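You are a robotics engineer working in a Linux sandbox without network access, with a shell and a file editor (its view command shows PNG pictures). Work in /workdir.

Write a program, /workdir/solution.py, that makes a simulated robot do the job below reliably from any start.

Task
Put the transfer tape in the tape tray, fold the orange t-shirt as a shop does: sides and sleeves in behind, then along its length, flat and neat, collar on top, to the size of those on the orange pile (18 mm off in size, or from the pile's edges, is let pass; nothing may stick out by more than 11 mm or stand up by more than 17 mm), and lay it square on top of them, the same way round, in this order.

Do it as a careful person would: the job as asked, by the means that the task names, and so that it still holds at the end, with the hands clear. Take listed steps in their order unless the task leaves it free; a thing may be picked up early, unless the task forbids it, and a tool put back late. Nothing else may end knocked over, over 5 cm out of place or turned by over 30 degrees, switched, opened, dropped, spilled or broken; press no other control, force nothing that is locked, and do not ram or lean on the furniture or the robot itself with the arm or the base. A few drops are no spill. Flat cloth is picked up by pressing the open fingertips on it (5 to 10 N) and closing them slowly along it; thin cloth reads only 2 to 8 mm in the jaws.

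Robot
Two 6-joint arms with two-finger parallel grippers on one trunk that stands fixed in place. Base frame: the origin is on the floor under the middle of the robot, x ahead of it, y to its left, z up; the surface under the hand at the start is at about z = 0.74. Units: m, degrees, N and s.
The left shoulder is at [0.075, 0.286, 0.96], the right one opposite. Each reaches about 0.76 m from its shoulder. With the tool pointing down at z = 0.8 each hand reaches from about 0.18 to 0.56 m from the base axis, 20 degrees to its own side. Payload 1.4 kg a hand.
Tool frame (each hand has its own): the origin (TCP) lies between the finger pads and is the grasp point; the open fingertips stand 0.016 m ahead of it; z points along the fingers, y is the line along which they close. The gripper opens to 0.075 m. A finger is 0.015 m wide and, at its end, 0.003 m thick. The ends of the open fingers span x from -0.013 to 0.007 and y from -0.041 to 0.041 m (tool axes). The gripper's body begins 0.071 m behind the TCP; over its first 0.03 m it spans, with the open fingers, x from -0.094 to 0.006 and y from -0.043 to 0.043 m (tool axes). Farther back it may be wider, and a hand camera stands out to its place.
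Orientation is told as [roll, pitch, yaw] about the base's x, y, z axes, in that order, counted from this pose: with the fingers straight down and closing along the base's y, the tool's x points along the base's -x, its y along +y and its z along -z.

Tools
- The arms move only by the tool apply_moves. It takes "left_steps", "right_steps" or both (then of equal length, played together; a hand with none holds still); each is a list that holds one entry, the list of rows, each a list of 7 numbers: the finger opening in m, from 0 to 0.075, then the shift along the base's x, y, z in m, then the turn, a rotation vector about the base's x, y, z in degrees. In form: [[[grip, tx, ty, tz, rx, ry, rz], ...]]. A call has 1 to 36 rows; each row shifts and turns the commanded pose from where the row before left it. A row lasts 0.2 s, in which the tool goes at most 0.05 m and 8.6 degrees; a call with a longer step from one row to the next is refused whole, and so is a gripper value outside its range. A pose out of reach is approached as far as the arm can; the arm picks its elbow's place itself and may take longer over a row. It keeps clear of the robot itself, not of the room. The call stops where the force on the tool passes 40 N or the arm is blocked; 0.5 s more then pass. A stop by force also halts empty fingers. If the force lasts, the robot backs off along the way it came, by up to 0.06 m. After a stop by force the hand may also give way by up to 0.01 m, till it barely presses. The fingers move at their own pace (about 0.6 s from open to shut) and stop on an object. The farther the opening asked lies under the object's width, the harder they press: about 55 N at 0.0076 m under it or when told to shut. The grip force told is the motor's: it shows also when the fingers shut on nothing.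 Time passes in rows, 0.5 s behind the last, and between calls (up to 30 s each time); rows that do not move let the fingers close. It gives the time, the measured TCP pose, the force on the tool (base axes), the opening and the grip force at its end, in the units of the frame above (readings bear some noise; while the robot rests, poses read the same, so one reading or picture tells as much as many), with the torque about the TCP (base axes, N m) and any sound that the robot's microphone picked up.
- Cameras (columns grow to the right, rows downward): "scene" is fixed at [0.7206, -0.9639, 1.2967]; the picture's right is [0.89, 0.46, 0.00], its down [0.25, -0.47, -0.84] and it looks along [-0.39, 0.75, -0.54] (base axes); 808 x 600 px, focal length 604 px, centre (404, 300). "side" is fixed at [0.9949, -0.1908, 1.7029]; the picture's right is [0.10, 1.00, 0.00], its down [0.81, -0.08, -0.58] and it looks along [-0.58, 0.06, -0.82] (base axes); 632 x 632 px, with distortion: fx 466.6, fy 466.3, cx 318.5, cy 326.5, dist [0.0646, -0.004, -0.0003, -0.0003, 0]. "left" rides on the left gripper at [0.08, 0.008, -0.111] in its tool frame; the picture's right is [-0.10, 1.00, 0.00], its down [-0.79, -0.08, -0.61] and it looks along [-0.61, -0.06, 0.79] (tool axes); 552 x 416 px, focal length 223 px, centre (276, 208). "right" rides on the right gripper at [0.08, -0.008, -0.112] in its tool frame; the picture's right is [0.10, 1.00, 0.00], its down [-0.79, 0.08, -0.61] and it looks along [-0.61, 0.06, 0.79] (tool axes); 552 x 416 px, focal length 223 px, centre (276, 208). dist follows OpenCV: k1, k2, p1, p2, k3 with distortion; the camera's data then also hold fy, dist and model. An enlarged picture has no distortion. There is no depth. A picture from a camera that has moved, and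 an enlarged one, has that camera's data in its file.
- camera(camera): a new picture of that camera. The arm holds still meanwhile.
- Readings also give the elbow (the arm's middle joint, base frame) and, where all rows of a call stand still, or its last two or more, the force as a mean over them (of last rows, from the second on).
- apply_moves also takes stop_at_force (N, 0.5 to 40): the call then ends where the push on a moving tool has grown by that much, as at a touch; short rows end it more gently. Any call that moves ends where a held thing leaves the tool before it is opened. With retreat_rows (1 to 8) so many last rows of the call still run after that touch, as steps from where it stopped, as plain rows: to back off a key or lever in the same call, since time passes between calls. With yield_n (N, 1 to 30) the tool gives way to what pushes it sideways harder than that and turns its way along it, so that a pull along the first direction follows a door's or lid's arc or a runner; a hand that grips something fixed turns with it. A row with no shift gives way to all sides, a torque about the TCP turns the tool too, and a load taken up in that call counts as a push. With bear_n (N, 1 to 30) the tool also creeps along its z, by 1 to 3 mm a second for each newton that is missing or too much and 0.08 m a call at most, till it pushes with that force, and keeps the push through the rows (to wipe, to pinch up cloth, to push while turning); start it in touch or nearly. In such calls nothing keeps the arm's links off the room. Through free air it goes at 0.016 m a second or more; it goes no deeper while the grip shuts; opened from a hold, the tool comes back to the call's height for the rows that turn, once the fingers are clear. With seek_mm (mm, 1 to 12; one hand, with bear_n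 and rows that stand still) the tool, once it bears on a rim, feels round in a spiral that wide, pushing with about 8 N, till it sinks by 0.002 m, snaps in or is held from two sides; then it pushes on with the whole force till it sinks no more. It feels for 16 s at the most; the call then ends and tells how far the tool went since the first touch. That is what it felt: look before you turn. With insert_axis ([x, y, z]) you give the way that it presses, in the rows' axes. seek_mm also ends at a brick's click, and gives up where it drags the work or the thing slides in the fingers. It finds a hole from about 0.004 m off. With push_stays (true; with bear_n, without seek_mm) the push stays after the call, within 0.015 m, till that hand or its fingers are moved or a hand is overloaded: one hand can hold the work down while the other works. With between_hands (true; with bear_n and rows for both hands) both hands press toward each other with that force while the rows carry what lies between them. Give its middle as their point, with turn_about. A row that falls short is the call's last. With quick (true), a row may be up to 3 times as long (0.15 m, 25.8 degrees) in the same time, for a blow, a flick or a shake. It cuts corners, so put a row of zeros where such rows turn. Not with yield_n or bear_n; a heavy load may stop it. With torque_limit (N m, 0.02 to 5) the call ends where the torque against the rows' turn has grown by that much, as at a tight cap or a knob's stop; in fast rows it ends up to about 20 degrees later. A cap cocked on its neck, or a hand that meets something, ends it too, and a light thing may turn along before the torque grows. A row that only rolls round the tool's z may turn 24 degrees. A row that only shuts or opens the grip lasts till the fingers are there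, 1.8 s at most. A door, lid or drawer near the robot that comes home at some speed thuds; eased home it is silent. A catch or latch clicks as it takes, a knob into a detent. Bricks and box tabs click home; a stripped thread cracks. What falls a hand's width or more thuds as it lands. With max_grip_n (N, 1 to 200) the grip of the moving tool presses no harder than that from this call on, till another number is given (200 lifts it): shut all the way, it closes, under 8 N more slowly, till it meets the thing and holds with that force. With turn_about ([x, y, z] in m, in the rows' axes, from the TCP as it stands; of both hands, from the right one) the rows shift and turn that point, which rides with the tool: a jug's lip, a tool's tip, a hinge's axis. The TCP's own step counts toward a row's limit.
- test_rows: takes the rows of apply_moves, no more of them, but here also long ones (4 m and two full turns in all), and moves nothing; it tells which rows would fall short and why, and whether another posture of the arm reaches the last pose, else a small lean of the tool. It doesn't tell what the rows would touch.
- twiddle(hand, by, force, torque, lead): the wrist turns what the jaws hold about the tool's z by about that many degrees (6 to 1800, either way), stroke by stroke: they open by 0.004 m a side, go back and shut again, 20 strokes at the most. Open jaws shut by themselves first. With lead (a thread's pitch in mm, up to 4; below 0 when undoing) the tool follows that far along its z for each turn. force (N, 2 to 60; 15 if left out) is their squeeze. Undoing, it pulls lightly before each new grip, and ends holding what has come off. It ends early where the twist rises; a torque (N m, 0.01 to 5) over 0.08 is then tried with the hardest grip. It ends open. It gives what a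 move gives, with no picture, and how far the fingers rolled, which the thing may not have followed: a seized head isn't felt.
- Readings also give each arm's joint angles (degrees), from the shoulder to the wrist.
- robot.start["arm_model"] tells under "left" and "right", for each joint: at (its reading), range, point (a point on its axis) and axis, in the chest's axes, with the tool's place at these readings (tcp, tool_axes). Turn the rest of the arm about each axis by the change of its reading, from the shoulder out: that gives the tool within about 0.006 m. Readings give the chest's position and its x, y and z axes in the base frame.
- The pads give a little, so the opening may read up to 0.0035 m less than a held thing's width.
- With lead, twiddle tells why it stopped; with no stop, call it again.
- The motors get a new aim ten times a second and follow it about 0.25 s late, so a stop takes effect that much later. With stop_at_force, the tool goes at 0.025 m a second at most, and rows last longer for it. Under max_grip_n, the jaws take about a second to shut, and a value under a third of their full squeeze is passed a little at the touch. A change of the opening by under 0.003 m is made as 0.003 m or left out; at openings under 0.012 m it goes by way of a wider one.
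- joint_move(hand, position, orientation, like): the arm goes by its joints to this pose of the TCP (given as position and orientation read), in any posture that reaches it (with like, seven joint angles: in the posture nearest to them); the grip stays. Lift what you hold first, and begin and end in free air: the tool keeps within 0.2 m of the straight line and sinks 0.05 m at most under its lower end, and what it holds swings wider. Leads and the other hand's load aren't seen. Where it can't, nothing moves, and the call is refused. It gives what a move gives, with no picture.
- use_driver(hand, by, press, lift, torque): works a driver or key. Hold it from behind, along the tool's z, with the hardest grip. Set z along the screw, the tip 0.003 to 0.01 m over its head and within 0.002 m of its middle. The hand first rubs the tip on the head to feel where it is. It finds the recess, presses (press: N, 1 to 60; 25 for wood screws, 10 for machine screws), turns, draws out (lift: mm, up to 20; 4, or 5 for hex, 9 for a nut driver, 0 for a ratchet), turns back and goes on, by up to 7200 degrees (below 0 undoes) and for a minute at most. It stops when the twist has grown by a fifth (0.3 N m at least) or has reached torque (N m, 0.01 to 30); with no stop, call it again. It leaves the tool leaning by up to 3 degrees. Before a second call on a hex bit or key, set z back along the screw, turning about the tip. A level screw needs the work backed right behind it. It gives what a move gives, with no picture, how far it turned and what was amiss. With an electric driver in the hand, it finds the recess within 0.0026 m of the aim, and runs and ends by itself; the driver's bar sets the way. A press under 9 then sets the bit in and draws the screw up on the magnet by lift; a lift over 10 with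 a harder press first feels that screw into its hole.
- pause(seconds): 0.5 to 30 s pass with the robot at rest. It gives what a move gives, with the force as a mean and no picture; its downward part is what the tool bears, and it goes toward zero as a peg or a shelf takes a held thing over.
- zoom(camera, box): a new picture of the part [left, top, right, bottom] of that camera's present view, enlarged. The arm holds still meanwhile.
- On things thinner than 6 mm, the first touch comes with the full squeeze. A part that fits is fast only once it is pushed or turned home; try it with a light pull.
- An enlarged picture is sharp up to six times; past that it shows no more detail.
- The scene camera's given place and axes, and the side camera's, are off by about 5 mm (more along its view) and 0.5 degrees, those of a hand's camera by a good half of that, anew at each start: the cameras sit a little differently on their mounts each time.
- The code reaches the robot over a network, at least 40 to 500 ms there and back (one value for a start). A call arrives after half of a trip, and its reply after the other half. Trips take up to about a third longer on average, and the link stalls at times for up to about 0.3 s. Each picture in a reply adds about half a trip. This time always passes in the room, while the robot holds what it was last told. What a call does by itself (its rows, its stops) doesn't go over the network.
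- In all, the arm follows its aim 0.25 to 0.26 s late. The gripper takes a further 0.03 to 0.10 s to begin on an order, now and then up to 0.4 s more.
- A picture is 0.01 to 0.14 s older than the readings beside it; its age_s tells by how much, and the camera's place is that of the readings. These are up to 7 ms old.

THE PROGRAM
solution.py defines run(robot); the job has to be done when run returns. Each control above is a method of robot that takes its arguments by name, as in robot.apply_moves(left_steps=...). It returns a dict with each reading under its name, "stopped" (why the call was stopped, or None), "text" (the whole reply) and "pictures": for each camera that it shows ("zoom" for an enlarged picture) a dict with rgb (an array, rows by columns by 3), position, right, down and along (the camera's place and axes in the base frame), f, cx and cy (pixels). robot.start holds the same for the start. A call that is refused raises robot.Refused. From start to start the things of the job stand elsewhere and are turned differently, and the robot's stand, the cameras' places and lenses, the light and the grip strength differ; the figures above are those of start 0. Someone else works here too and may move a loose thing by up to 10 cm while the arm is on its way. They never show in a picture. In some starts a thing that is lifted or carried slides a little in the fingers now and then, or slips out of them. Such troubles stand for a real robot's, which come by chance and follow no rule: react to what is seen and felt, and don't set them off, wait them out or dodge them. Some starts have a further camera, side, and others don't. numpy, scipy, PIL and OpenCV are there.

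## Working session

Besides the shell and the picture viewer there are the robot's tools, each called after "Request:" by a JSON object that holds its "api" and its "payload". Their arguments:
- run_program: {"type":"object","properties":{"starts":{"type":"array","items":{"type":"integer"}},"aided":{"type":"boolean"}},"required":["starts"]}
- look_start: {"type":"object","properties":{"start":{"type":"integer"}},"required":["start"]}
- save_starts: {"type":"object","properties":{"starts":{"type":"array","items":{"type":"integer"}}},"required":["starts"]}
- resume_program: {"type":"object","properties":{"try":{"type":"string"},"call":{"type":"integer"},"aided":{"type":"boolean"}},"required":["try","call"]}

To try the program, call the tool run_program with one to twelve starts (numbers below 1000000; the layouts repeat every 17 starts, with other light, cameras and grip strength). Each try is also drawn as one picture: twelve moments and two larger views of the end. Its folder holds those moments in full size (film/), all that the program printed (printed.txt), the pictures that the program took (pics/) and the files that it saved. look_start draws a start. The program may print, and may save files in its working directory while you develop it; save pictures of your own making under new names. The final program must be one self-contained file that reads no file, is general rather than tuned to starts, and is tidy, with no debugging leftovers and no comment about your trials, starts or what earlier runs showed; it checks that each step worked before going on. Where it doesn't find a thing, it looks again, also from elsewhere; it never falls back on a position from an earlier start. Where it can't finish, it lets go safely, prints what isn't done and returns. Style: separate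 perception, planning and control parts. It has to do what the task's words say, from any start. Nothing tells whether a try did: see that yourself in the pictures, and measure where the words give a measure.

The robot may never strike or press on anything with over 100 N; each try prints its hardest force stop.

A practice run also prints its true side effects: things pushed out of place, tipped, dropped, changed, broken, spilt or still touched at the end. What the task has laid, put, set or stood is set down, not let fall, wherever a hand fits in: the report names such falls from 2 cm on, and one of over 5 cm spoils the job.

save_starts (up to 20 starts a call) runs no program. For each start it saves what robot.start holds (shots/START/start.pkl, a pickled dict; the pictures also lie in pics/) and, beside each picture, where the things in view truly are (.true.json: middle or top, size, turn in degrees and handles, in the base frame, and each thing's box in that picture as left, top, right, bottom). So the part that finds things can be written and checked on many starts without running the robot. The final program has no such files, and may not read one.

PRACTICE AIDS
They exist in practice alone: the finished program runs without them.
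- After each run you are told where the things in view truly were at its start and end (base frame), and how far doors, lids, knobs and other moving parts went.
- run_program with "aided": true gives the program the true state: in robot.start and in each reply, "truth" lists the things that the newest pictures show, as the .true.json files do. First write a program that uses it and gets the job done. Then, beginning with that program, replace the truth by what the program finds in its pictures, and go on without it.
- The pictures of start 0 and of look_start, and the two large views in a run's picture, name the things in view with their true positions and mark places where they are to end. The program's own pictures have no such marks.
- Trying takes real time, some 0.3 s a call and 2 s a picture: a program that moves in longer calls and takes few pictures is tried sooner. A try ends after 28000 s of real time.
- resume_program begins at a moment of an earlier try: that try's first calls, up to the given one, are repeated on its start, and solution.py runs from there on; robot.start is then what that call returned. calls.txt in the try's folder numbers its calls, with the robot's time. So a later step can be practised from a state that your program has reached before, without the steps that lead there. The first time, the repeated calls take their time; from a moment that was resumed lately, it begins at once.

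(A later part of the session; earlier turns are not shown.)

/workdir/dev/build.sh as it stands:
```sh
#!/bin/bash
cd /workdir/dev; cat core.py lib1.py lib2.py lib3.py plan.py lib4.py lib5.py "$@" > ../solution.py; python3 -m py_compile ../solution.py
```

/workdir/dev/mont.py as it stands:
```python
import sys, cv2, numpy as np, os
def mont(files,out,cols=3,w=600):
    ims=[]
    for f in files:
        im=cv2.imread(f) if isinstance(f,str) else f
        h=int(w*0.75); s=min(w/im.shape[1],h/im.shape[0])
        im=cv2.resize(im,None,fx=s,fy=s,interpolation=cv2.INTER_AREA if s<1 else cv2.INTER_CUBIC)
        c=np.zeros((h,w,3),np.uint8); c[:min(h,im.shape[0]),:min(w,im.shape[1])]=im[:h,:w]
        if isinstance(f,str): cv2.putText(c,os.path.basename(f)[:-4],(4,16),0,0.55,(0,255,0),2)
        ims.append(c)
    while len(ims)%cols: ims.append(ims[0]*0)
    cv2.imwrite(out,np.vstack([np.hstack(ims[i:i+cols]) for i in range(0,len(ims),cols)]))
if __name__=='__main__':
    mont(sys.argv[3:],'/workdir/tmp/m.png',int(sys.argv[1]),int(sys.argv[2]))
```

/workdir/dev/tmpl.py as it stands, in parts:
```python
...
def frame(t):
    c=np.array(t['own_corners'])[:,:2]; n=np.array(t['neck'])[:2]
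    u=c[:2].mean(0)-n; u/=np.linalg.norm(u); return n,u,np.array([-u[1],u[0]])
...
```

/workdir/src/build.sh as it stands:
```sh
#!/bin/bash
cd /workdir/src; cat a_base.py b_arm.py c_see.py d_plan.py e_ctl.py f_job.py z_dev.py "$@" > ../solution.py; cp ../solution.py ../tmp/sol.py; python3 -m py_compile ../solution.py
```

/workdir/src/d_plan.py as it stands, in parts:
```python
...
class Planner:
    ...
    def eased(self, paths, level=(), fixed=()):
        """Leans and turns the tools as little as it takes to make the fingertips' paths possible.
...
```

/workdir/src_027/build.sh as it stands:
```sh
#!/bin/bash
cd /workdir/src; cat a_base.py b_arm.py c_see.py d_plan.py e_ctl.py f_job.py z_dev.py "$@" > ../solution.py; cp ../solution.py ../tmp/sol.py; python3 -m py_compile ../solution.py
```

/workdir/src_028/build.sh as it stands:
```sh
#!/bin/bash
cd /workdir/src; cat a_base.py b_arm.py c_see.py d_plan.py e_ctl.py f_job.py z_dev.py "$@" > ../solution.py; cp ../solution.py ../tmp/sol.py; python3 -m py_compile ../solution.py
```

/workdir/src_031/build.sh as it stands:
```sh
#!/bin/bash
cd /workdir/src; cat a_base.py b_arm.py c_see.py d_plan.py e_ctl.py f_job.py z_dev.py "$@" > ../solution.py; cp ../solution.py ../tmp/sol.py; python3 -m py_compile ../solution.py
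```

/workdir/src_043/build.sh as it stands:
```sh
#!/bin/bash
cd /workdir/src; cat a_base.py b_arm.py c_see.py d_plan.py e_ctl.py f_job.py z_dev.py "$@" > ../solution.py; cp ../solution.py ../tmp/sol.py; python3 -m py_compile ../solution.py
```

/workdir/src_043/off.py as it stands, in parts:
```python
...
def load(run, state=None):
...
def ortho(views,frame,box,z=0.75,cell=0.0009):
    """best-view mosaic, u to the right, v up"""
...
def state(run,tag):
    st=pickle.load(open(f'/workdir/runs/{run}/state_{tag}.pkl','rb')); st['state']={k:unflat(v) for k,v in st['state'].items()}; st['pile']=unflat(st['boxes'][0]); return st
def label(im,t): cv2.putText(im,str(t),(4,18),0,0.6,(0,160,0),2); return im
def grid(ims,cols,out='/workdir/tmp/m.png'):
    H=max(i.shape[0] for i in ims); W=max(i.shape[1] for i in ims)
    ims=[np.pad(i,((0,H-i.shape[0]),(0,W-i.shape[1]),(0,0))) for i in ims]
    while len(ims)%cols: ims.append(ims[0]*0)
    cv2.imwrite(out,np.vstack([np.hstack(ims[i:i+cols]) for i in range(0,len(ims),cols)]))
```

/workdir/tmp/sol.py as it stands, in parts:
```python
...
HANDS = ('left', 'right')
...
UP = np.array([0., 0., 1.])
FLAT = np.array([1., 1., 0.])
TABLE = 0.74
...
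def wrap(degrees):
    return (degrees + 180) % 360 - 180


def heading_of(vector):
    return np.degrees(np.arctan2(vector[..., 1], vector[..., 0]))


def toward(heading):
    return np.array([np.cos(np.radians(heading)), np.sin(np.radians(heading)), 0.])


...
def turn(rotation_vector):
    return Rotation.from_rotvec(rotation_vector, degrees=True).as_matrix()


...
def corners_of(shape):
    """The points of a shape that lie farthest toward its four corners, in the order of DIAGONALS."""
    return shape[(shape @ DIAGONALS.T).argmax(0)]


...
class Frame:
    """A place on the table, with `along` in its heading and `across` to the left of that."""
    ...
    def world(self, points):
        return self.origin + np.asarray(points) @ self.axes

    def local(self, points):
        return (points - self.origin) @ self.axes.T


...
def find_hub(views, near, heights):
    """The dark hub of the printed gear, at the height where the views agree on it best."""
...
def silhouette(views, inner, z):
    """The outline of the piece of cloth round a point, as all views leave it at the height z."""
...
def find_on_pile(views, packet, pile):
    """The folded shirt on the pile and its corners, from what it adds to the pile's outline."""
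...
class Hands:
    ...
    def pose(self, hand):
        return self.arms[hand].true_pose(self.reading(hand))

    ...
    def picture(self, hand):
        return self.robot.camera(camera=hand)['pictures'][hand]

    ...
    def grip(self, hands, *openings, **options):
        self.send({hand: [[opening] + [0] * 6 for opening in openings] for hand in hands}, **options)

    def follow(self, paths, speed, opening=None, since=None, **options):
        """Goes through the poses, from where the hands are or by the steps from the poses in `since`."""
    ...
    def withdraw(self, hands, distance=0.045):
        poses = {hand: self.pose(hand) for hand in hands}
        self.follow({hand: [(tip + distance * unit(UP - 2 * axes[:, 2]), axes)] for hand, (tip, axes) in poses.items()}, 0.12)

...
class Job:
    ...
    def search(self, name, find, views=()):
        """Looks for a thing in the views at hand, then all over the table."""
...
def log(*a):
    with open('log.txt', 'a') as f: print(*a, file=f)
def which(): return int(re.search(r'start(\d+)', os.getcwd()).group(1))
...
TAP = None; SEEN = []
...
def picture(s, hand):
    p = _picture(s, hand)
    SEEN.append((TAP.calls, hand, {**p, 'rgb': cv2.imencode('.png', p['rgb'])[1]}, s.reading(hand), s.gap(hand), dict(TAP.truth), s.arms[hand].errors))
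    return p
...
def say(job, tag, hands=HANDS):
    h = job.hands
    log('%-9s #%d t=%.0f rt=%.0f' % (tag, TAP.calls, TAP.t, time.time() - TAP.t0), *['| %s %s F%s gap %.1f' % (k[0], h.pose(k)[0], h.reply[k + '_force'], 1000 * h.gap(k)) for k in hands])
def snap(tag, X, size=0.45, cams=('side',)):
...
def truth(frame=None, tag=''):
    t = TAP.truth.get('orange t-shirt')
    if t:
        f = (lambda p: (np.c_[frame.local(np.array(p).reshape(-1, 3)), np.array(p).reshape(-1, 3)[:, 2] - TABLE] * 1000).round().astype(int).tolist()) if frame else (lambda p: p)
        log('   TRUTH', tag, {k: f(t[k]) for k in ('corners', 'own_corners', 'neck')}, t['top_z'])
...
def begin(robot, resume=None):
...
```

View /workdir/tmp/m.png

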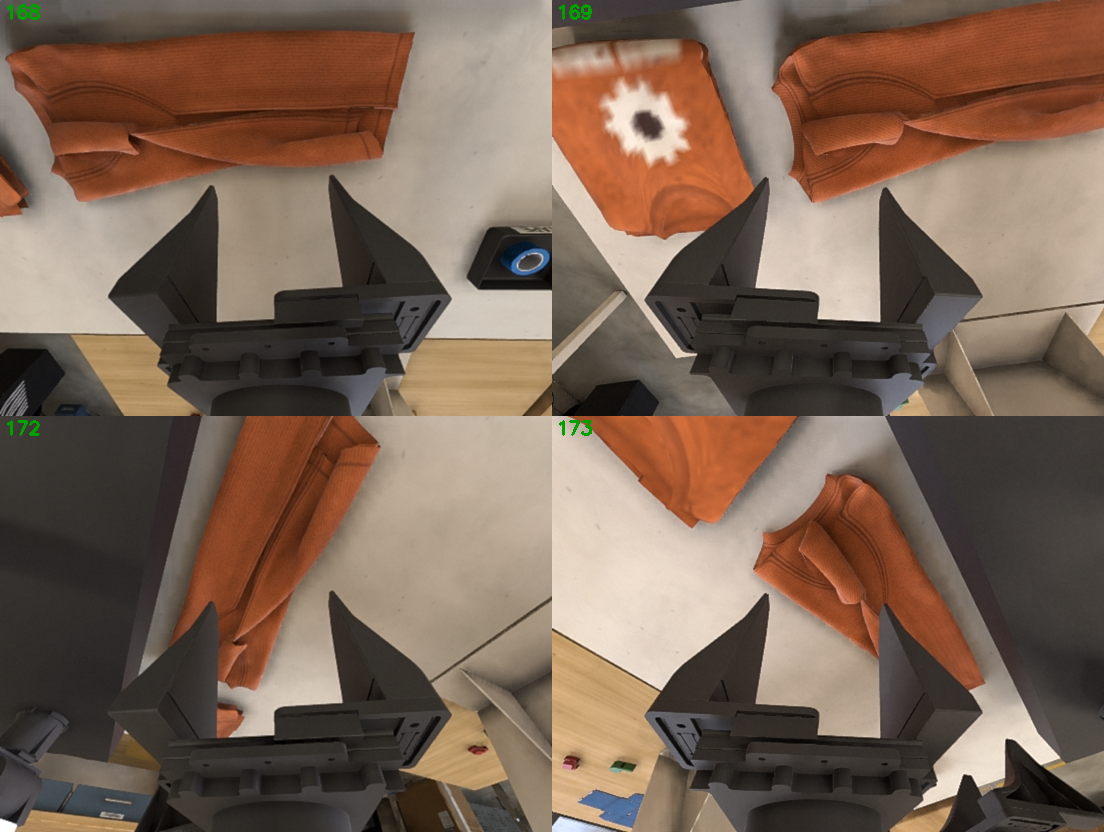

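```bash
cd /workdir; for s in 368 367 369; do c=$(grep "CHECKPOINT fold_second" runs/044_start$s/log.txt | awk '{print $5}'); sed -n "$((c-10)),$((c+1))p" runs/044_start$s/calls.txt | awk '{printf "%s:%s ", $1,$2}'; echo; done; cat src/x5.py; head -5 runs/044_start368/calls.txt
```

```text
155:198.6 156:199.5 157:200.3 158:202.2 159:208.4 160:209.5 161:213.1 162:214.0 163:215.0 164:216.4 165:217.4 166:220.7 
154:196.7 155:197.6 156:198.6 157:200.4 158:206.6 159:207.6 160:211.2 161:212.1 162:213.1 163:214.5 164:215.5 165:219.1 
157:227.1 158:229.6 159:240.3 160:241.7 161:245.5 162:246.6 163:247.6 164:248.5 165:249.7 166:251.1 167:252.2 168:255.9 
def next_variant():
    q = open('/workdir/tmp/queue').read().split('\n'); open('/workdir/tmp/queue', 'w').write('\n'.join(q[1:])); log('VARIANT', q[0]); return eval('dict(%s)' % q[0])
def main(robot):
    V.update(less=0.005,taper=0.005,settle=0,spsi=0,depth=0.02,inset=0.018,slack=0.003,short=0.03,spread=0.006)
    P = dict(h=0.016, lean=20, op=0.02, way=0.06, rise=0, speed=0.06, pull=0, side=0); P.update(next_variant())
    d = '/workdir/runs/033_start%d/' % which()
    job = begin(robot, d + 'state_fold_second_side.pkl'); hands = job.hands; hands.reply = TAP.pause(seconds=0.5); hands.opening = dict.fromkeys(HANDS, 0)
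    num = lambda s: [float(x) for x in re.findall(r'-?\d+\.\d*(?:e-?\d+)?', s)]
    L = open(d + 'log.txt').read().split('\n'); i = [i for i, l in enumerate(L) if l.startswith('   hem')][-1]
    st = [num(l) for l in L[:i] if l.startswith('strip')][-1]; h = num(L[i]); S = Frame(st[:2], st[3]); hem = Frame(S.at(*h[:2]), S.heading + h[2])
    grips = {'left': h[3:5], 'right': h[5:7]}; a = P['lean']
    steps = P.get('steps') or [(-0.185, 0.215, 0), (-0.12, 0.16, a / 3), (-0.06, 0.105, a * 2 / 3), (-0.015, 0.05, a), (0, P['h'] + 0.006, a), (P['pull'], P['h'], a)]
    paths = job.planner.shoulders(hem, {hand: (-u - V['short'], v) for hand, (u, v) in grips.items()}, steps); log(job.planner.last)
    if P.get('film'):
        snap('lift', hem.at(-0.15) + 0.1 * UP, 0.36, ('scene',))
        for k in range(3): hands.follow({hand: [path[k]] for hand, path in paths.items()}, 0.12); say(job, 'step'); snap('step', hem.at(-0.15) + 0.1 * UP, 0.36, ('scene',))
        paths = step_of(paths, slice(3, None))
    hands.carry({hand: [hands.pose(hand)] + path[:-1] for hand, path in paths.items()}, 0.12)
    ends = step_of(paths, -1); hands.settle(ends); say(job, 'laid'); snap('laid', hem.at(-0.06), 0.22, ('scene',))
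    way = P['way'] * hem.along + P['rise'] * UP
    if not P.get('fly'): hands.grip(ends, P['op'])
    hands.follow(job.planner.eased({hand: [(tip + share * way, axes) for share in (0.5, 1)] for hand, (tip, axes) in ends.items()}), P['speed'], P['op']); say(job, 'stroked')
    hands.withdraw(ends); hands.rest(['left']); v = job.look_at({'right': hem.at(-0.1)}, 0.34, 0, (0, 0), 0.87); truth(hem)
    G = np.dstack(np.meshgrid(np.arange(-0.28, 0.08, 0.001), np.arange(0.15, -0.15, -0.001))); pts = hem.world(G) + 0.015 * UP
    cv2.imwrite('o.jpg', sample(cv2.imdecode(SEEN[-1][2]['rgb'], 1)[:, :, ::-1].copy(), v[0].pixels(pts)))
    if P['side']: side_view(job, 'right', hem.at(-0.1), 'packet', hem.heading + 90)
1 1.9 s apply_moves
2 3.0 s pause
3 3.2 s camera
4 3.4 s camera
5 5.4 s apply_moves
```

```bash
cd /workdir/src; cat > x6.py <<'E'
def main(robot):
    d = '/workdir/runs/044_start%d/' % which()
    job = begin(robot, d + 'state_fold_first_side.pkl'); hands = job.hands; hands.reply = TAP.pause(seconds=0.5); hands.opening = dict.fromkeys(HANDS, 0)
    def shots(tag):
        say(job, tag); snap(tag, np.array([0.3, 0, 0.77]), 0.5, ('scene', 'side'))
        for h in HANDS: cv2.imwrite('h_%s_%s.jpg' % (tag, h), hands.picture(h)['rgb'][:, :, ::-1])
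    shots('a'); ends = {h: hands.pose(h) for h in HANDS}; way = 0.035 * toward(180.5)
    hands.grip(ends, 0.02); shots('b')
    hands.follow(job.planner.eased({hand: [(tip + share * way, axes) for share in (0.5, 1)] for hand, (tip, axes) in ends.items()}), 0.06); shots('c')
    hands.withdraw(ends); shots('d')
E
./build.sh x6.py
```

```text
(no output)
```

Request:
{"api": "resume_program", "payload": {"try": "044_start368", "call": 162, "aided": true}}

```text
start 368: the program ran to its end; ended at 222 s after 22 calls; force stops 0; side effects: camp tee is still touched; picture: runs/045_start368/film.png
truly, at the start (base frame, m): transfer tape middle [0.533, -0.294, 0.75], turned 25.0 degrees; tape tray top [0.5, 0.5, 0.744], turned -90.0 degrees; orange t-shirt middle [0.422, 0.114, 0.742], its own corners (two of the hem, then the upper outer ends) [[0.7, -0.04, 0.742], [0.661, 0.323, 0.743], [0.267, 0.373, 0.743], [0.325, -0.172, 0.743]], the middle of its top edge [0.199, 0.09, 0.742], 100% lying open; folded orange t-shirt middle [0.288, -0.376, 0.771], turned -90.0 degrees; folded orange t-shirt middle [0.285, -0.384, 0.75], turned -92.0 degrees
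truly, at the end (base frame, m): transfer tape middle [0.498, 0.501, 0.754], turned 129.0 degrees; tape tray top [0.5, 0.5, 0.744], turned -90.0 degrees; orange t-shirt middle [0.288, 0.009, 0.749], its own corners (two of the hem, then the upper outer ends) [[0.261, 0.264, 0.758], [0.326, 0.263, 0.754], [0.247, -0.124, 0.804], [0.362, -0.113, 0.747]], the middle of its top edge [0.289, -0.212, 0.742], 51% lying open; folded orange t-shirt middle [0.288, -0.376, 0.771], turned -90.0 degrees; folded orange t-shirt middle [0.285, -0.384, 0.75], turned -92.0 degrees; tape tray middle [0.5, 0.5, 0.754], turned -90.0 degrees
```

```bash
cd /workdir; cat runs/045_start368/log.txt; python3 dev/mont.py 3 480 $(for t in a b c d; do ls runs/045_start368/z*_${t}_side.jpg runs/045_start368/h_${t}_left.jpg runs/045_start368/h_${t}_right.jpg | tac; done)
```

```text
a         #141 t=215 rt=12 | l [0.3388 0.2483 0.7588] F[-0.7, -0.3, 0.5] gap 2.5 | r [ 0.2517 -0.1109  0.7685] F[-0.6, -0.2, -0.3] gap 1.6
b         #148 t=217 rt=39 | l [0.3386 0.2486 0.7585] F[-0.4, 0.2, 0.9] gap 19.6 | r [ 0.2508 -0.1116  0.7681] F[0.3, -0.8, -0.1] gap 19.6
c         #153 t=220 rt=54 | l [0.3035 0.2483 0.7569] F[1.3, -0.4, -1.2] gap 19.6 | r [ 0.2194 -0.1101  0.7672] F[1.7, 0.8, 0.0] gap 19.6
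d         #158 t=222 rt=66 | l [0.3011 0.2487 0.8038] F[-0.7, -0.2, -0.1] gap 19.6 | r [ 0.2261 -0.1093  0.811 ] F[-0.5, 0.4, -0.8] gap 19.6
```

View /workdir/tmp/m.png

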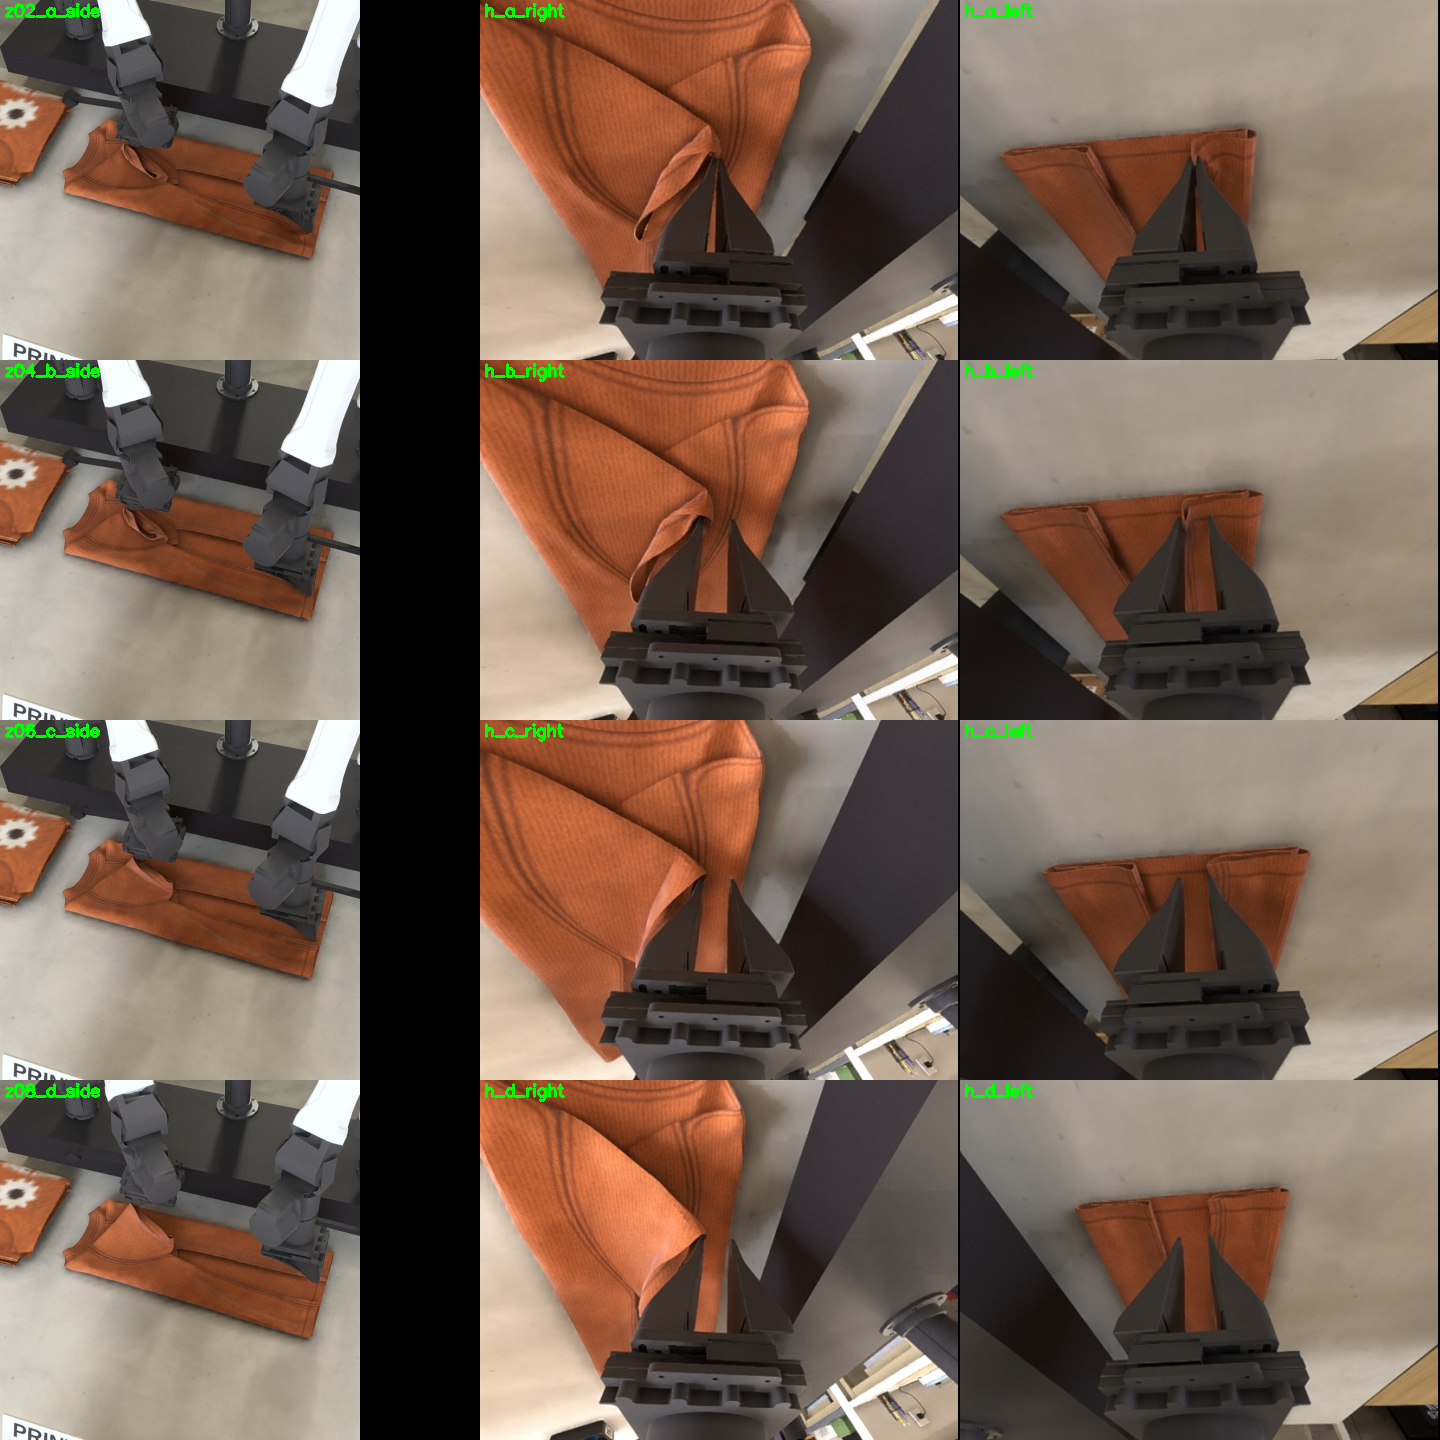

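```bash
cd /workdir; for d in runs/044_*; do echo -n "${d##*start} $(awk '/^flipped/{f=1} /CHECKPOINT fold_second/{f=0} f&&/lift/' $d/log.txt | sed -E 's/.*\] (\[[^]]*\])$/\1/' | tr '\n' ' ') | "; done; cd src; cat > x6.py <<'E'
def next_variant():
    q = open('/workdir/tmp/queue').read().split('\n'); open('/workdir/tmp/queue', 'w').write('\n'.join(q[1:])); log('VARIANT', q[0]); return eval('dict(%s)' % q[0])
def main(robot):
    P = dict(ang=0, way=0.035, op=0.02, roll=0, lean=0, up=0.045); P.update(next_variant())
    d = '/workdir/runs/044_start%d/' % which()
    job = begin(robot, d + 'state_fold_first_side.pkl'); hands = job.hands; hands.reply = TAP.pause(seconds=0.5); hands.opening = dict.fromkeys(HANDS, 0)
    def shots(tag):
        say(job, tag, ['right']); snap(tag, hands.pose('right')[0], 0.16, ('side', 'scene'))
        cv2.imwrite('z%02d_%s.jpg' % (TAP.n, tag), TAP.zoom(camera='right', box=[176, 110, 376, 260])['pictures']['zoom']['rgb'][:, :, ::-1]); log(TAP.truth['orange t-shirt']['top_z'])
    ends = {'right': hands.pose('right')}; way = P['way'] * toward(180.5 - P['ang'])
    if P.get('first'): shots('a')
    hands.grip(HANDS, P['op'])
    hands.follow(job.planner.eased({hand: [(tip + share * way, turn(share * P['roll'] * UP) @ axes) for share in (0.5, 1)] for hand, (tip, axes) in ends.items()}), 0.06); shots('c')
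    hands.withdraw(HANDS, P['up']); shots('d')
E
./build.sh x6.py; printf 'first=1,ang=50,way=0.05\n' > ../tmp/queue
```

```text
362 [0.0032, 0.0022]  | 363 [0.0034, 0.0021]  | 364 [0.0027, 0.0027]  | 365 [0.0027, 0.0027]  | 366 [0.0024, 0.0024]  | 367 [0.0032, 0.0022]  | 368 [0.0025, 0.0016]  | 369 [0.003, 0.002]  | 370 [0.0021, 0.0018]  | 371 [0.0028, 0.0018]  | 372 [0.0034, 0.0019]  | 373 [0.0027, 0.0024]  | 
```

Request:
{"api": "resume_program", "payload": {"try": "044_start368", "call": 162, "aided": true}}

```text
start 368: the program ran to its end; ended at 221 s after 15 calls; force stops 0; side effects: none; picture: runs/046_start368/film.png
truly, at the start (base frame, m): transfer tape middle [0.533, -0.294, 0.75], turned 25.0 degrees; tape tray top [0.5, 0.5, 0.744], turned -90.0 degrees; orange t-shirt middle [0.422, 0.114, 0.742], its own corners (two of the hem, then the upper outer ends) [[0.7, -0.04, 0.742], [0.661, 0.323, 0.743], [0.267, 0.373, 0.743], [0.325, -0.172, 0.743]], the middle of its top edge [0.199, 0.09, 0.742], 100% lying open; folded orange t-shirt middle [0.288, -0.376, 0.771], turned -90.0 degrees; folded orange t-shirt middle [0.285, -0.384, 0.75], turned -92.0 degrees
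truly, at the end (base frame, m): transfer tape middle [0.498, 0.501, 0.754], turned 129.0 degrees; tape tray top [0.5, 0.5, 0.744], turned -90.0 degrees; orange t-shirt middle [0.292, 0.008, 0.747], its own corners (two of the hem, then the upper outer ends) [[0.261, 0.264, 0.758], [0.331, 0.263, 0.755], [0.264, -0.125, 0.762], [0.362, -0.113, 0.746]], the middle of its top edge [0.289, -0.212, 0.742], 53% lying open; tape tray middle [0.5, 0.5, 0.754], turned -90.0 degrees; folded orange t-shirt middle [0.288, -0.376, 0.771], turned -90.0 degrees; folded orange t-shirt middle [0.285, -0.384, 0.75], turned -92.0 degrees
```

```bash
cd /workdir; cat runs/046_start368/log.txt; python3 dev/mont.py 3 480 runs/046_start368/z*.jpg
```

```text
VARIANT first=1,ang=50,way=0.05
a         #141 t=215 rt=12 | r [ 0.2517 -0.1109  0.7685] F[-0.6, -0.2, -0.3] gap 1.6
0.78
c         #148 t=219 rt=43 | r [ 0.2227 -0.0733  0.77  ] F[-0.2, -1.2, 0.1] gap 19.6
0.78
d         #152 t=221 rt=54 | r [ 0.2264 -0.0725  0.8126] F[-1.4, -1.4, -0.4] gap 19.6
0.779
```

View /workdir/tmp/m.png

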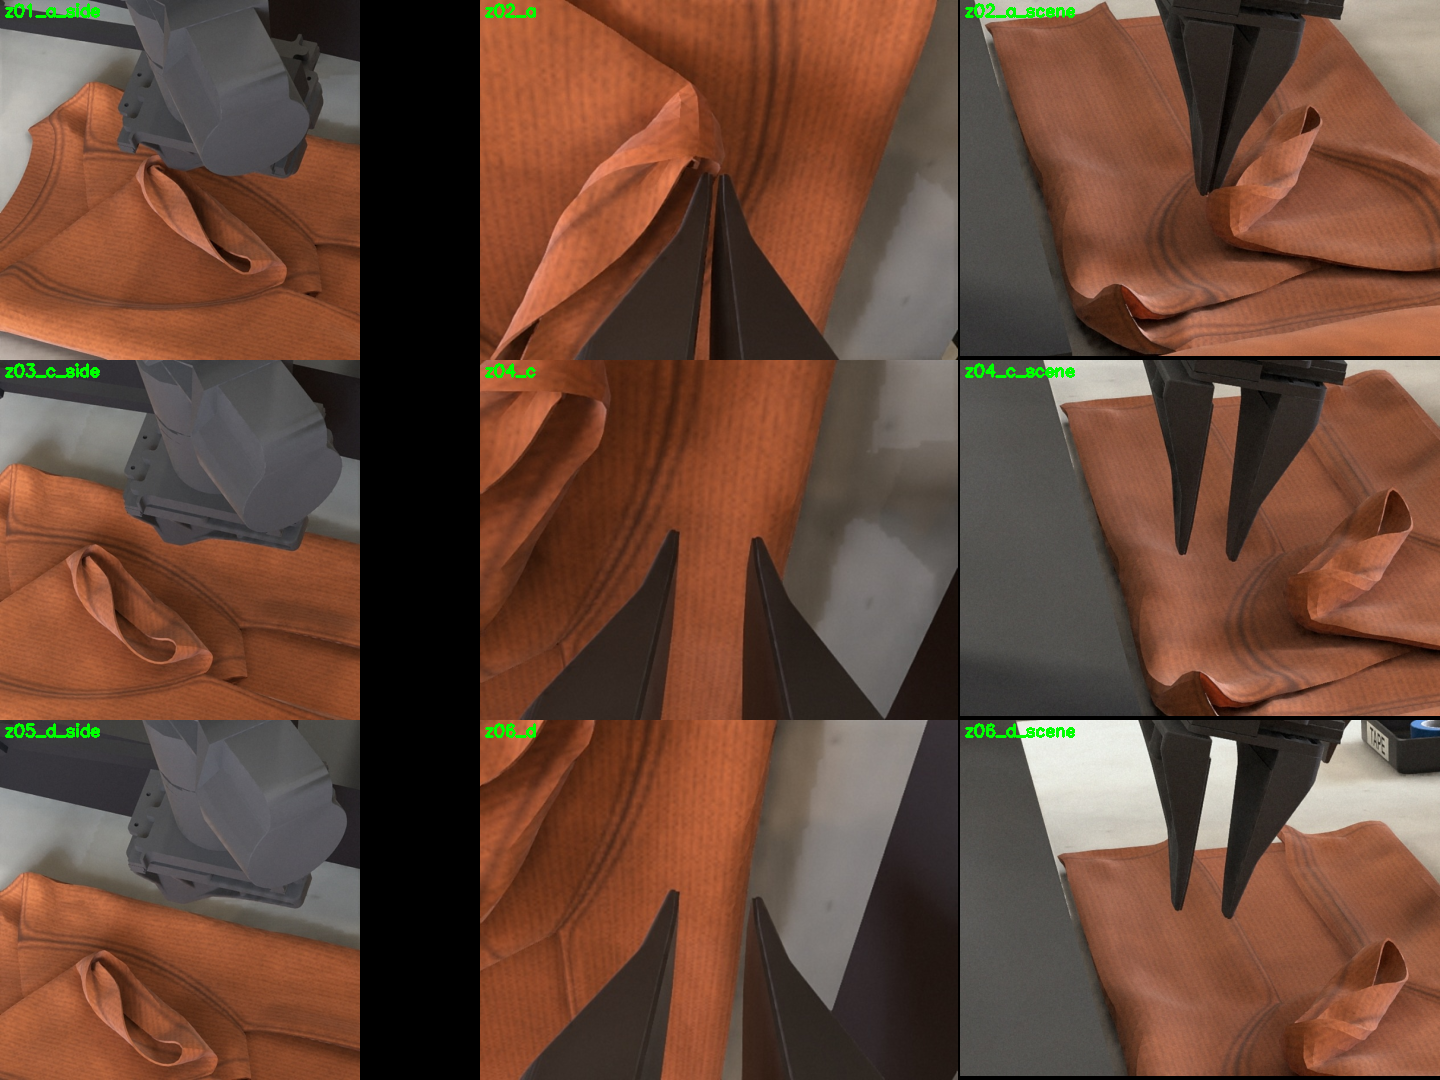

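```bash
cd /workdir; printf 'ang=25,way=0.045\nang=0,way=0.035,op=0.04\n' > tmp/queue
```

```text
(no output)
```

Request:
{"api": "resume_program", "payload": {"try": "044_start368", "call": 162, "aided": true}}

```text
start 368: the program ran to its end; ended at 221 s after 12 calls; force stops 0; side effects: none; picture: runs/047_start368/film.png
truly, at the start (base frame, m): transfer tape middle [0.533, -0.294, 0.75], turned 25.0 degrees; tape tray top [0.5, 0.5, 0.744], turned -90.0 degrees; orange t-shirt middle [0.422, 0.114, 0.742], its own corners (two of the hem, then the upper outer ends) [[0.7, -0.04, 0.742], [0.661, 0.323, 0.743], [0.267, 0.373, 0.743], [0.325, -0.172, 0.743]], the middle of its top edge [0.199, 0.09, 0.742], 100% lying open; folded orange t-shirt middle [0.288, -0.376, 0.771], turned -90.0 degrees; folded orange t-shirt middle [0.285, -0.384, 0.75], turned -92.0 degrees
truly, at the end (base frame, m): transfer tape middle [0.498, 0.501, 0.754], turned 129.0 degrees; tape tray top [0.5, 0.5, 0.744], turned -90.0 degrees; orange t-shirt middle [0.291, 0.008, 0.747], its own corners (two of the hem, then the upper outer ends) [[0.261, 0.264, 0.758], [0.331, 0.263, 0.755], [0.26, -0.124, 0.761], [0.362, -0.113, 0.746]], the middle of its top edge [0.289, -0.212, 0.742], 53% lying open; folded orange t-shirt middle [0.288, -0.376, 0.771], turned -90.0 degrees; tape tray middle [0.5, 0.5, 0.754], turned -90.0 degrees; folded orange t-shirt middle [0.285, -0.384, 0.75], turned -92.0 degrees
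```

Request:
{"api": "resume_program", "payload": {"try": "044_start368", "call": 162, "aided": true}}

```text
start 368: the program ran to its end; ended at 220 s after 12 calls; force stops 0; side effects: camp tee is still touched; picture: runs/048_start368/film.png
truly, at the start (base frame, m): transfer tape middle [0.533, -0.294, 0.75], turned 25.0 degrees; tape tray top [0.5, 0.5, 0.744], turned -90.0 degrees; orange t-shirt middle [0.422, 0.114, 0.742], its own corners (two of the hem, then the upper outer ends) [[0.7, -0.04, 0.742], [0.661, 0.323, 0.743], [0.267, 0.373, 0.743], [0.325, -0.172, 0.743]], the middle of its top edge [0.199, 0.09, 0.742], 100% lying open; folded orange t-shirt middle [0.288, -0.376, 0.771], turned -90.0 degrees; folded orange t-shirt middle [0.285, -0.384, 0.75], turned -92.0 degrees
truly, at the end (base frame, m): transfer tape middle [0.498, 0.501, 0.754], turned 129.0 degrees; tape tray top [0.5, 0.5, 0.744], turned -90.0 degrees; orange t-shirt middle [0.289, 0.009, 0.749], its own corners (two of the hem, then the upper outer ends) [[0.261, 0.264, 0.758], [0.33, 0.263, 0.755], [0.254, -0.125, 0.804], [0.362, -0.113, 0.747]], the middle of its top edge [0.289, -0.212, 0.742], 52% lying open; folded orange t-shirt middle [0.288, -0.376, 0.771], turned -90.0 degrees; folded orange t-shirt middle [0.285, -0.384, 0.75], turned -92.0 degrees; tape tray middle [0.5, 0.5, 0.754], turned -90.0 degrees
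```

```bash
cd /workdir; cat runs/04[78]_start368/log.txt; python3 dev/mont.py 4 360 runs/04[78]_start368/z*_{c,d}.jpg runs/04[78]_start368/z*scene.jpg
```

```text
VARIANT ang=25,way=0.045
c         #143 t=218 rt=25 | r [ 0.2143 -0.0913  0.7685] F[-0.4, -0.6, 0.7] gap 19.6
0.783
d         #149 t=220 rt=43 | r [ 0.2191 -0.091   0.8131] F[-1.0, -1.5, 0.3] gap 19.6
0.783
VARIANT ang=0,way=0.035,op=0.04
c         #143 t=218 rt=24 | r [ 0.2203 -0.1107  0.7669] F[0.9, 0.4, 0.6] gap 39.8
0.783
d         #149 t=220 rt=38 | r [ 0.2248 -0.1102  0.8122] F[-0.1, -0.1, -0.8] gap 39.8
0.815
```

View /workdir/tmp/m.png

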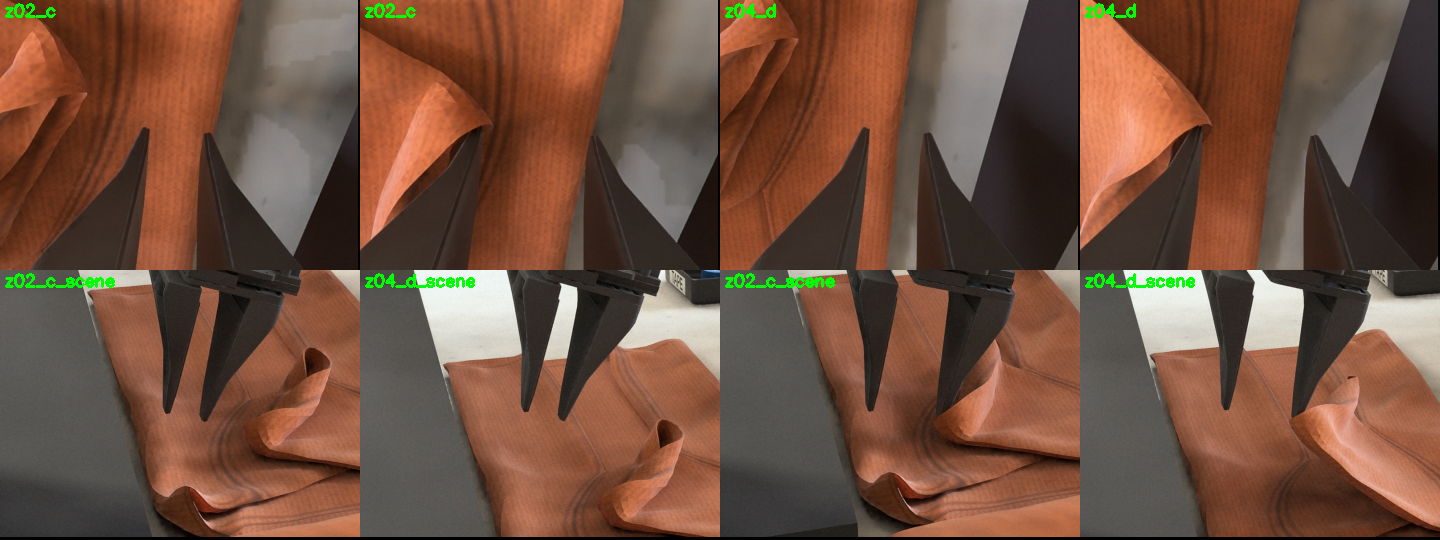

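```bash
cd /workdir; cat > tmp/v3.py <<'E'
import sys; sys.path.insert(0,'/workdir/src')
from off import *
sol.log=lambda *a:0
ims=[]
for arg in sys.argv[1:]:
    run,ks=arg.split(':'); arms,views=load(run); st=state(run,'lay_on_pile'); pile=st['pile']; pk=st['state']['packet']
    vs=[v for v in views if v.call>st['calls']]; 
    box=(-0.17,0.17,-0.15,0.15); cell=0.0009
    def px(P): l=pile.frame.local(P); return np.c_[(l[:,0]-box[0])/cell,(box[3]-l[:,1])/cell].astype(np.int32)
    for k in map(int,ks.split(',')):
        g=vs[3*k:3*k+3]; im=ortho(g,pile.frame,box,0.795,cell)
        o=silhouette(g,pile.frame.origin,pile.top+0.006); p,c=find_on_pile(g,pk,pile)
        for q in px(o.points): cv2.circle(im,tuple(map(int,q)),0,(255,255,255),-1)
        cv2.polylines(im,[px(pile.frame.world(pile.shape))],True,(255,0,0)); cv2.polylines(im,[px(p.frame.world(p.shape))],True,(0,255,0))
        T=g[-1].truth; off=(pile.frame.origin-T['folded orange t-shirt']['centre'])*FLAT
        for q in px(np.array(T['orange t-shirt']['corners'])+off): cv2.circle(im,tuple(map(int,q)),3,(0,255,255),-1)
        ims.append(label(im,run[-3:]+' %d'%k))
grid(ims,4)
E
python3 tmp/v3.py 044_start362:0,1,2,3 044_start371:0,1 044_start373:0 044_start372:0 044_start365:0,1,2,6
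```

```text
(no output)
```

View /workdir/tmp/m.png

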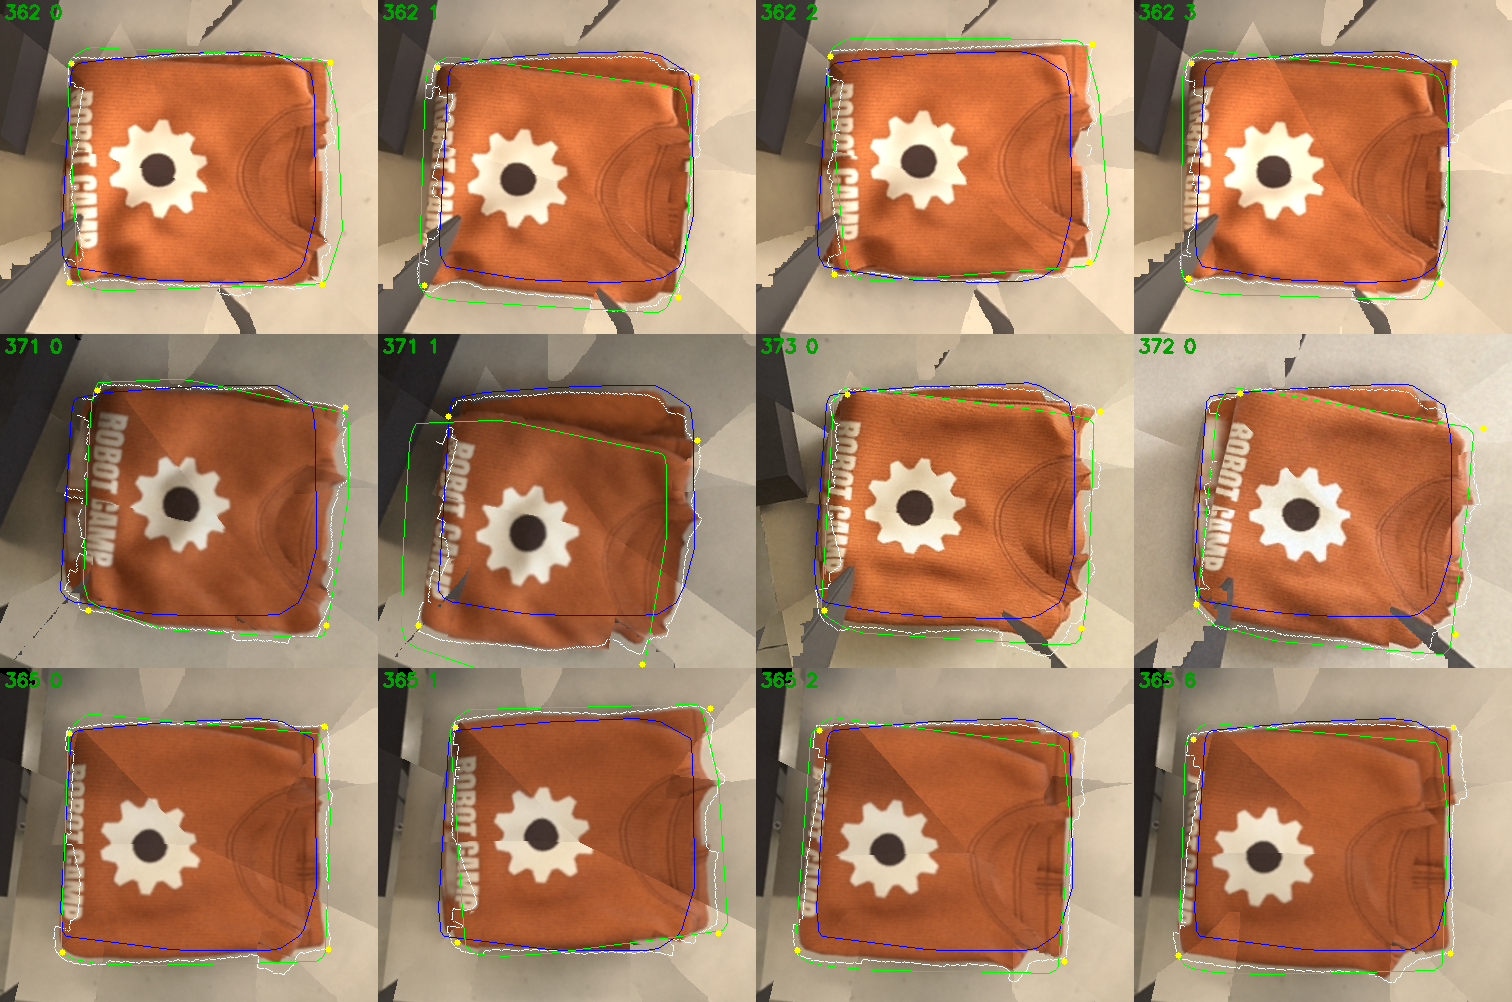

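```bash
cd /workdir; cat > tmp/v4.py <<'E'
import sys; sys.path.insert(0,'/workdir/src')
from off import *
from multiprocessing import Pool
sol.log=lambda *a:0
def work(d):
    run=d.split('/')[-1]; out=[]
    try: st=state(run,'lay_on_pile')
    except Exception: return out
    arms,views=load(run); pile=st['pile']; pk=st['state']['packet']
    vs=[v for v in views if v.call>st['calls'] and v.hand=='right']; n=sum(l.startswith('on pile') for l in open(d+'/log.txt'))
    pv=[v for v in views if v.call<st['calls']][-5:-2]
    for k in range(n):
        g=vs[3*k:3*k+3]
        try: o=silhouette(g,pile.frame.origin,pile.top+0.006)
        except Trouble: continue
        T=g[-1].truth; t=T['folded orange t-shirt']; TF=Frame(t['centre'],t['yaw']+90); c=TF.local(np.array(T['orange t-shirt']['corners'])); c=c[np.argsort(heading_of(c-c.mean(0)))]
        try: old=find_on_pile(g,pk,pile)[0].frame; old=np.r_[pile.frame.local(old.origin),old.heading-pile.frame.heading]
        except Trouble: old=None
        try: hub=pile.frame.local(find_hub(g,pile.frame.origin,TABLE+np.arange(0.05,0.09,0.001)))
        except Trouble: hub=None
        out.append(dict(run=run,k=k,sil=pile.frame.local(o.points),pile=pile.shape,size=pile[1:3],pk=pk.shape,truth=c,old=old,hub=hub,seen=np.r_[TF.local(pile.frame.origin),wrap(pile.frame.heading-TF.heading)]))
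    return out
if __name__=='__main__':
    ds=[d for r in sys.argv[1:] for d in sorted(glob.glob(f'/workdir/runs/{r}_start*'))]
    D=sum(Pool(4).map(work,ds),[]); pickle.dump(D,open('/workdir/tmp/onpile.pkl','wb')); print(len(D))
    F=[d for d in D if d['k']==0]; S=np.array([np.r_[1000*d['seen'][:2],d['seen'][2],1000*np.array(d['size'])] for d in F]); print('pile seen',S.mean(0),S.std(0))
    print('pile corners',(1000*np.mean([corners_of(d['pile']) for d in F],0)).round().tolist()); print('packet corners',(1000*np.mean([corners_of(d['pk']) for d in F],0)).round().tolist())
    print('true',(1000*np.mean([d['truth']-d['truth'].mean(0) for d in F],0)).round().tolist())
E
nproc; time python3 tmp/v4.py 033 043 044
cat > tmp/v5.py <<'E'
import re,glob,numpy as np
np.set_printoptions(precision=2,suppress=True,linewidth=200)
R={k:[] for k in range(4)}
for d in sorted(glob.glob('runs/04[34]_start*')):
    if d.endswith(('368','371')): continue
    L=[l for l in open(d+'/log.txt') if re.search('ONPILE|tug at|MISHAP',l)]
    for a,b,c in zip(L,L[1:],L[2:]):
        if 'ONPILE' in a and 'tug at' in b and 'ONPILE' in c:
            k=int(b.split()[2]); w=np.array(eval(b.split(' by ')[1])[k],float)
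            if '044' in d: w+=np.array([[1,1],[-4,-4],[-4,4],[1,-1]][k])
            elif k==3: continue
            g=lambda s:(np.r_[eval(s.split('mid')[1].split(']')[0]+']'),float(s.split(']')[1].split()[0])],np.array(eval(s.split('ADCB')[1].split('neck')[0])))
            (m0,c0),(m1,c1)=g(a),g(c); R[k].append((d[-3:],w,m1-m0,(c1-c0)[k]))
for k in R:
    print('corner',k)
    for r in R[k]: print('  ',r[0],r[1],'->',r[2],'corner',r[3])
E
python3 tmp/v5.py
```

```text
2
109
pile seen [ -3.4725  -3.0422   0.2897 230.7948 207.8426] [2.4005 1.7262 0.3669 2.51   2.55  ]
pile corners [[-109.0, -89.0], [101.0, -91.0], [111.0, 86.0], [-101.0, 92.0]]
packet corners [[-111.0, -101.0], [115.0, -97.0], [110.0, 98.0], [-114.0, 101.0]]
true [[-115.0, -102.0], [116.0, -93.0], [114.0, 102.0], [-115.0, 93.0]]
corner 0
   350 [ 1. -4.] -> [-3.  -3.   0.5] corner [-6 -5]
   351 [-19.   8.] -> [-14.   -4.   -5.1] corner [-29   8]
   355 [  2. -10.] -> [-3.  -4.   1.6] corner [-2 -9]
   357 [-18.   6.] -> [-14.   -8.   -4.4] corner [-18   2]
   360 [-7.  5.] -> [-1.  -1.  -0.7] corner [0 2]
   360 [-7.  2.] -> [-2.   0.  -0.5] corner [-3  0]
   361 [-14.   2.] -> [-11.  -3.  -4.] corner [-19   6]
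   362 [-14.  -3.] -> [-16.   -8.   -2.4] corner [-21  -3]
   362 [-17.  -5.] -> [-19.  -11.   -2.7] corner [-22  -4]
   362 [-13.  -9.] -> [-13. -13.  -2.] corner [-13 -10]
   365 [-25.   0.] -> [-21.  -15.   -5.1] corner [-34  -8]
   365 [-18.  -7.] -> [-15.  -12.   -1.4] corner [-18  -9]
   365 [-16. -15.] -> [-17.  -11.    1.8] corner [-15 -15]
   369 [-10.   5.] -> [-12.   -5.   -4.5] corner [-19   5]
   370 [-14.   8.] -> [-8.  -4.  -4.6] corner [-14   5]
   373 [-9.  7.] -> [-5.   2.  -2.5] corner [-14  11]
   373 [-14.  13.] -> [-4.   1.  -4.2] corner [-17  18]
corner 1
   351 [  4. -15.] -> [10.  -7.  -0.7] corner [ 11 -11]
   354 [ 3. -8.] -> [ 2.  -3.  -0.9] corner [ 2 -5]
   360 [ 1. -6.] -> [ 2.  -1.   0.1] corner [ 1 -2]
   370 [  3. -15.] -> [12.  -7.  -1.7] corner [ 10 -13]
corner 2
   349 [2. 8.] -> [ 7.   4.  -0.2] corner [4 1]
   355 [5. 7.] -> [11.   6.  -2.1] corner [11  3]
   362 [ 8. 32.] -> [22.  20.   4.6] corner [17 29]
   362 [ 4. 22.] -> [15.  14.   2.1] corner [10 19]
   362 [ 2. 18.] -> [ 8.  10.   1.6] corner [ 5 13]
   365 [ 3. 22.] -> [ 9.  11.   1.9] corner [ 7 16]
   365 [ 5. 23.] -> [15.  14.   2.5] corner [11 20]
   365 [ 4. 22.] -> [18.  10.  -0.3] corner [19  4]
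   372 [ 1. 14.] -> [9.  9.  1.4] corner [ 5 17]
   373 [ 4. 18.] -> [ 5.   0.  -0.7] corner [ 1 -2]
   373 [ 4. 21.] -> [5.  2.  4.4] corner [-8 23]
corner 3
   363 [-16.   2.] -> [-9.   5.   3.1] corner [-21   1]
   372 [-29.   2.] -> [-19.    5.    4.4] corner [-43   3]
   372 [-9. -1.] -> [-10.   2.   2.] corner [-14  -2]
real	0m48.205s
user	1m25.504s
sys	0m6.936s
```

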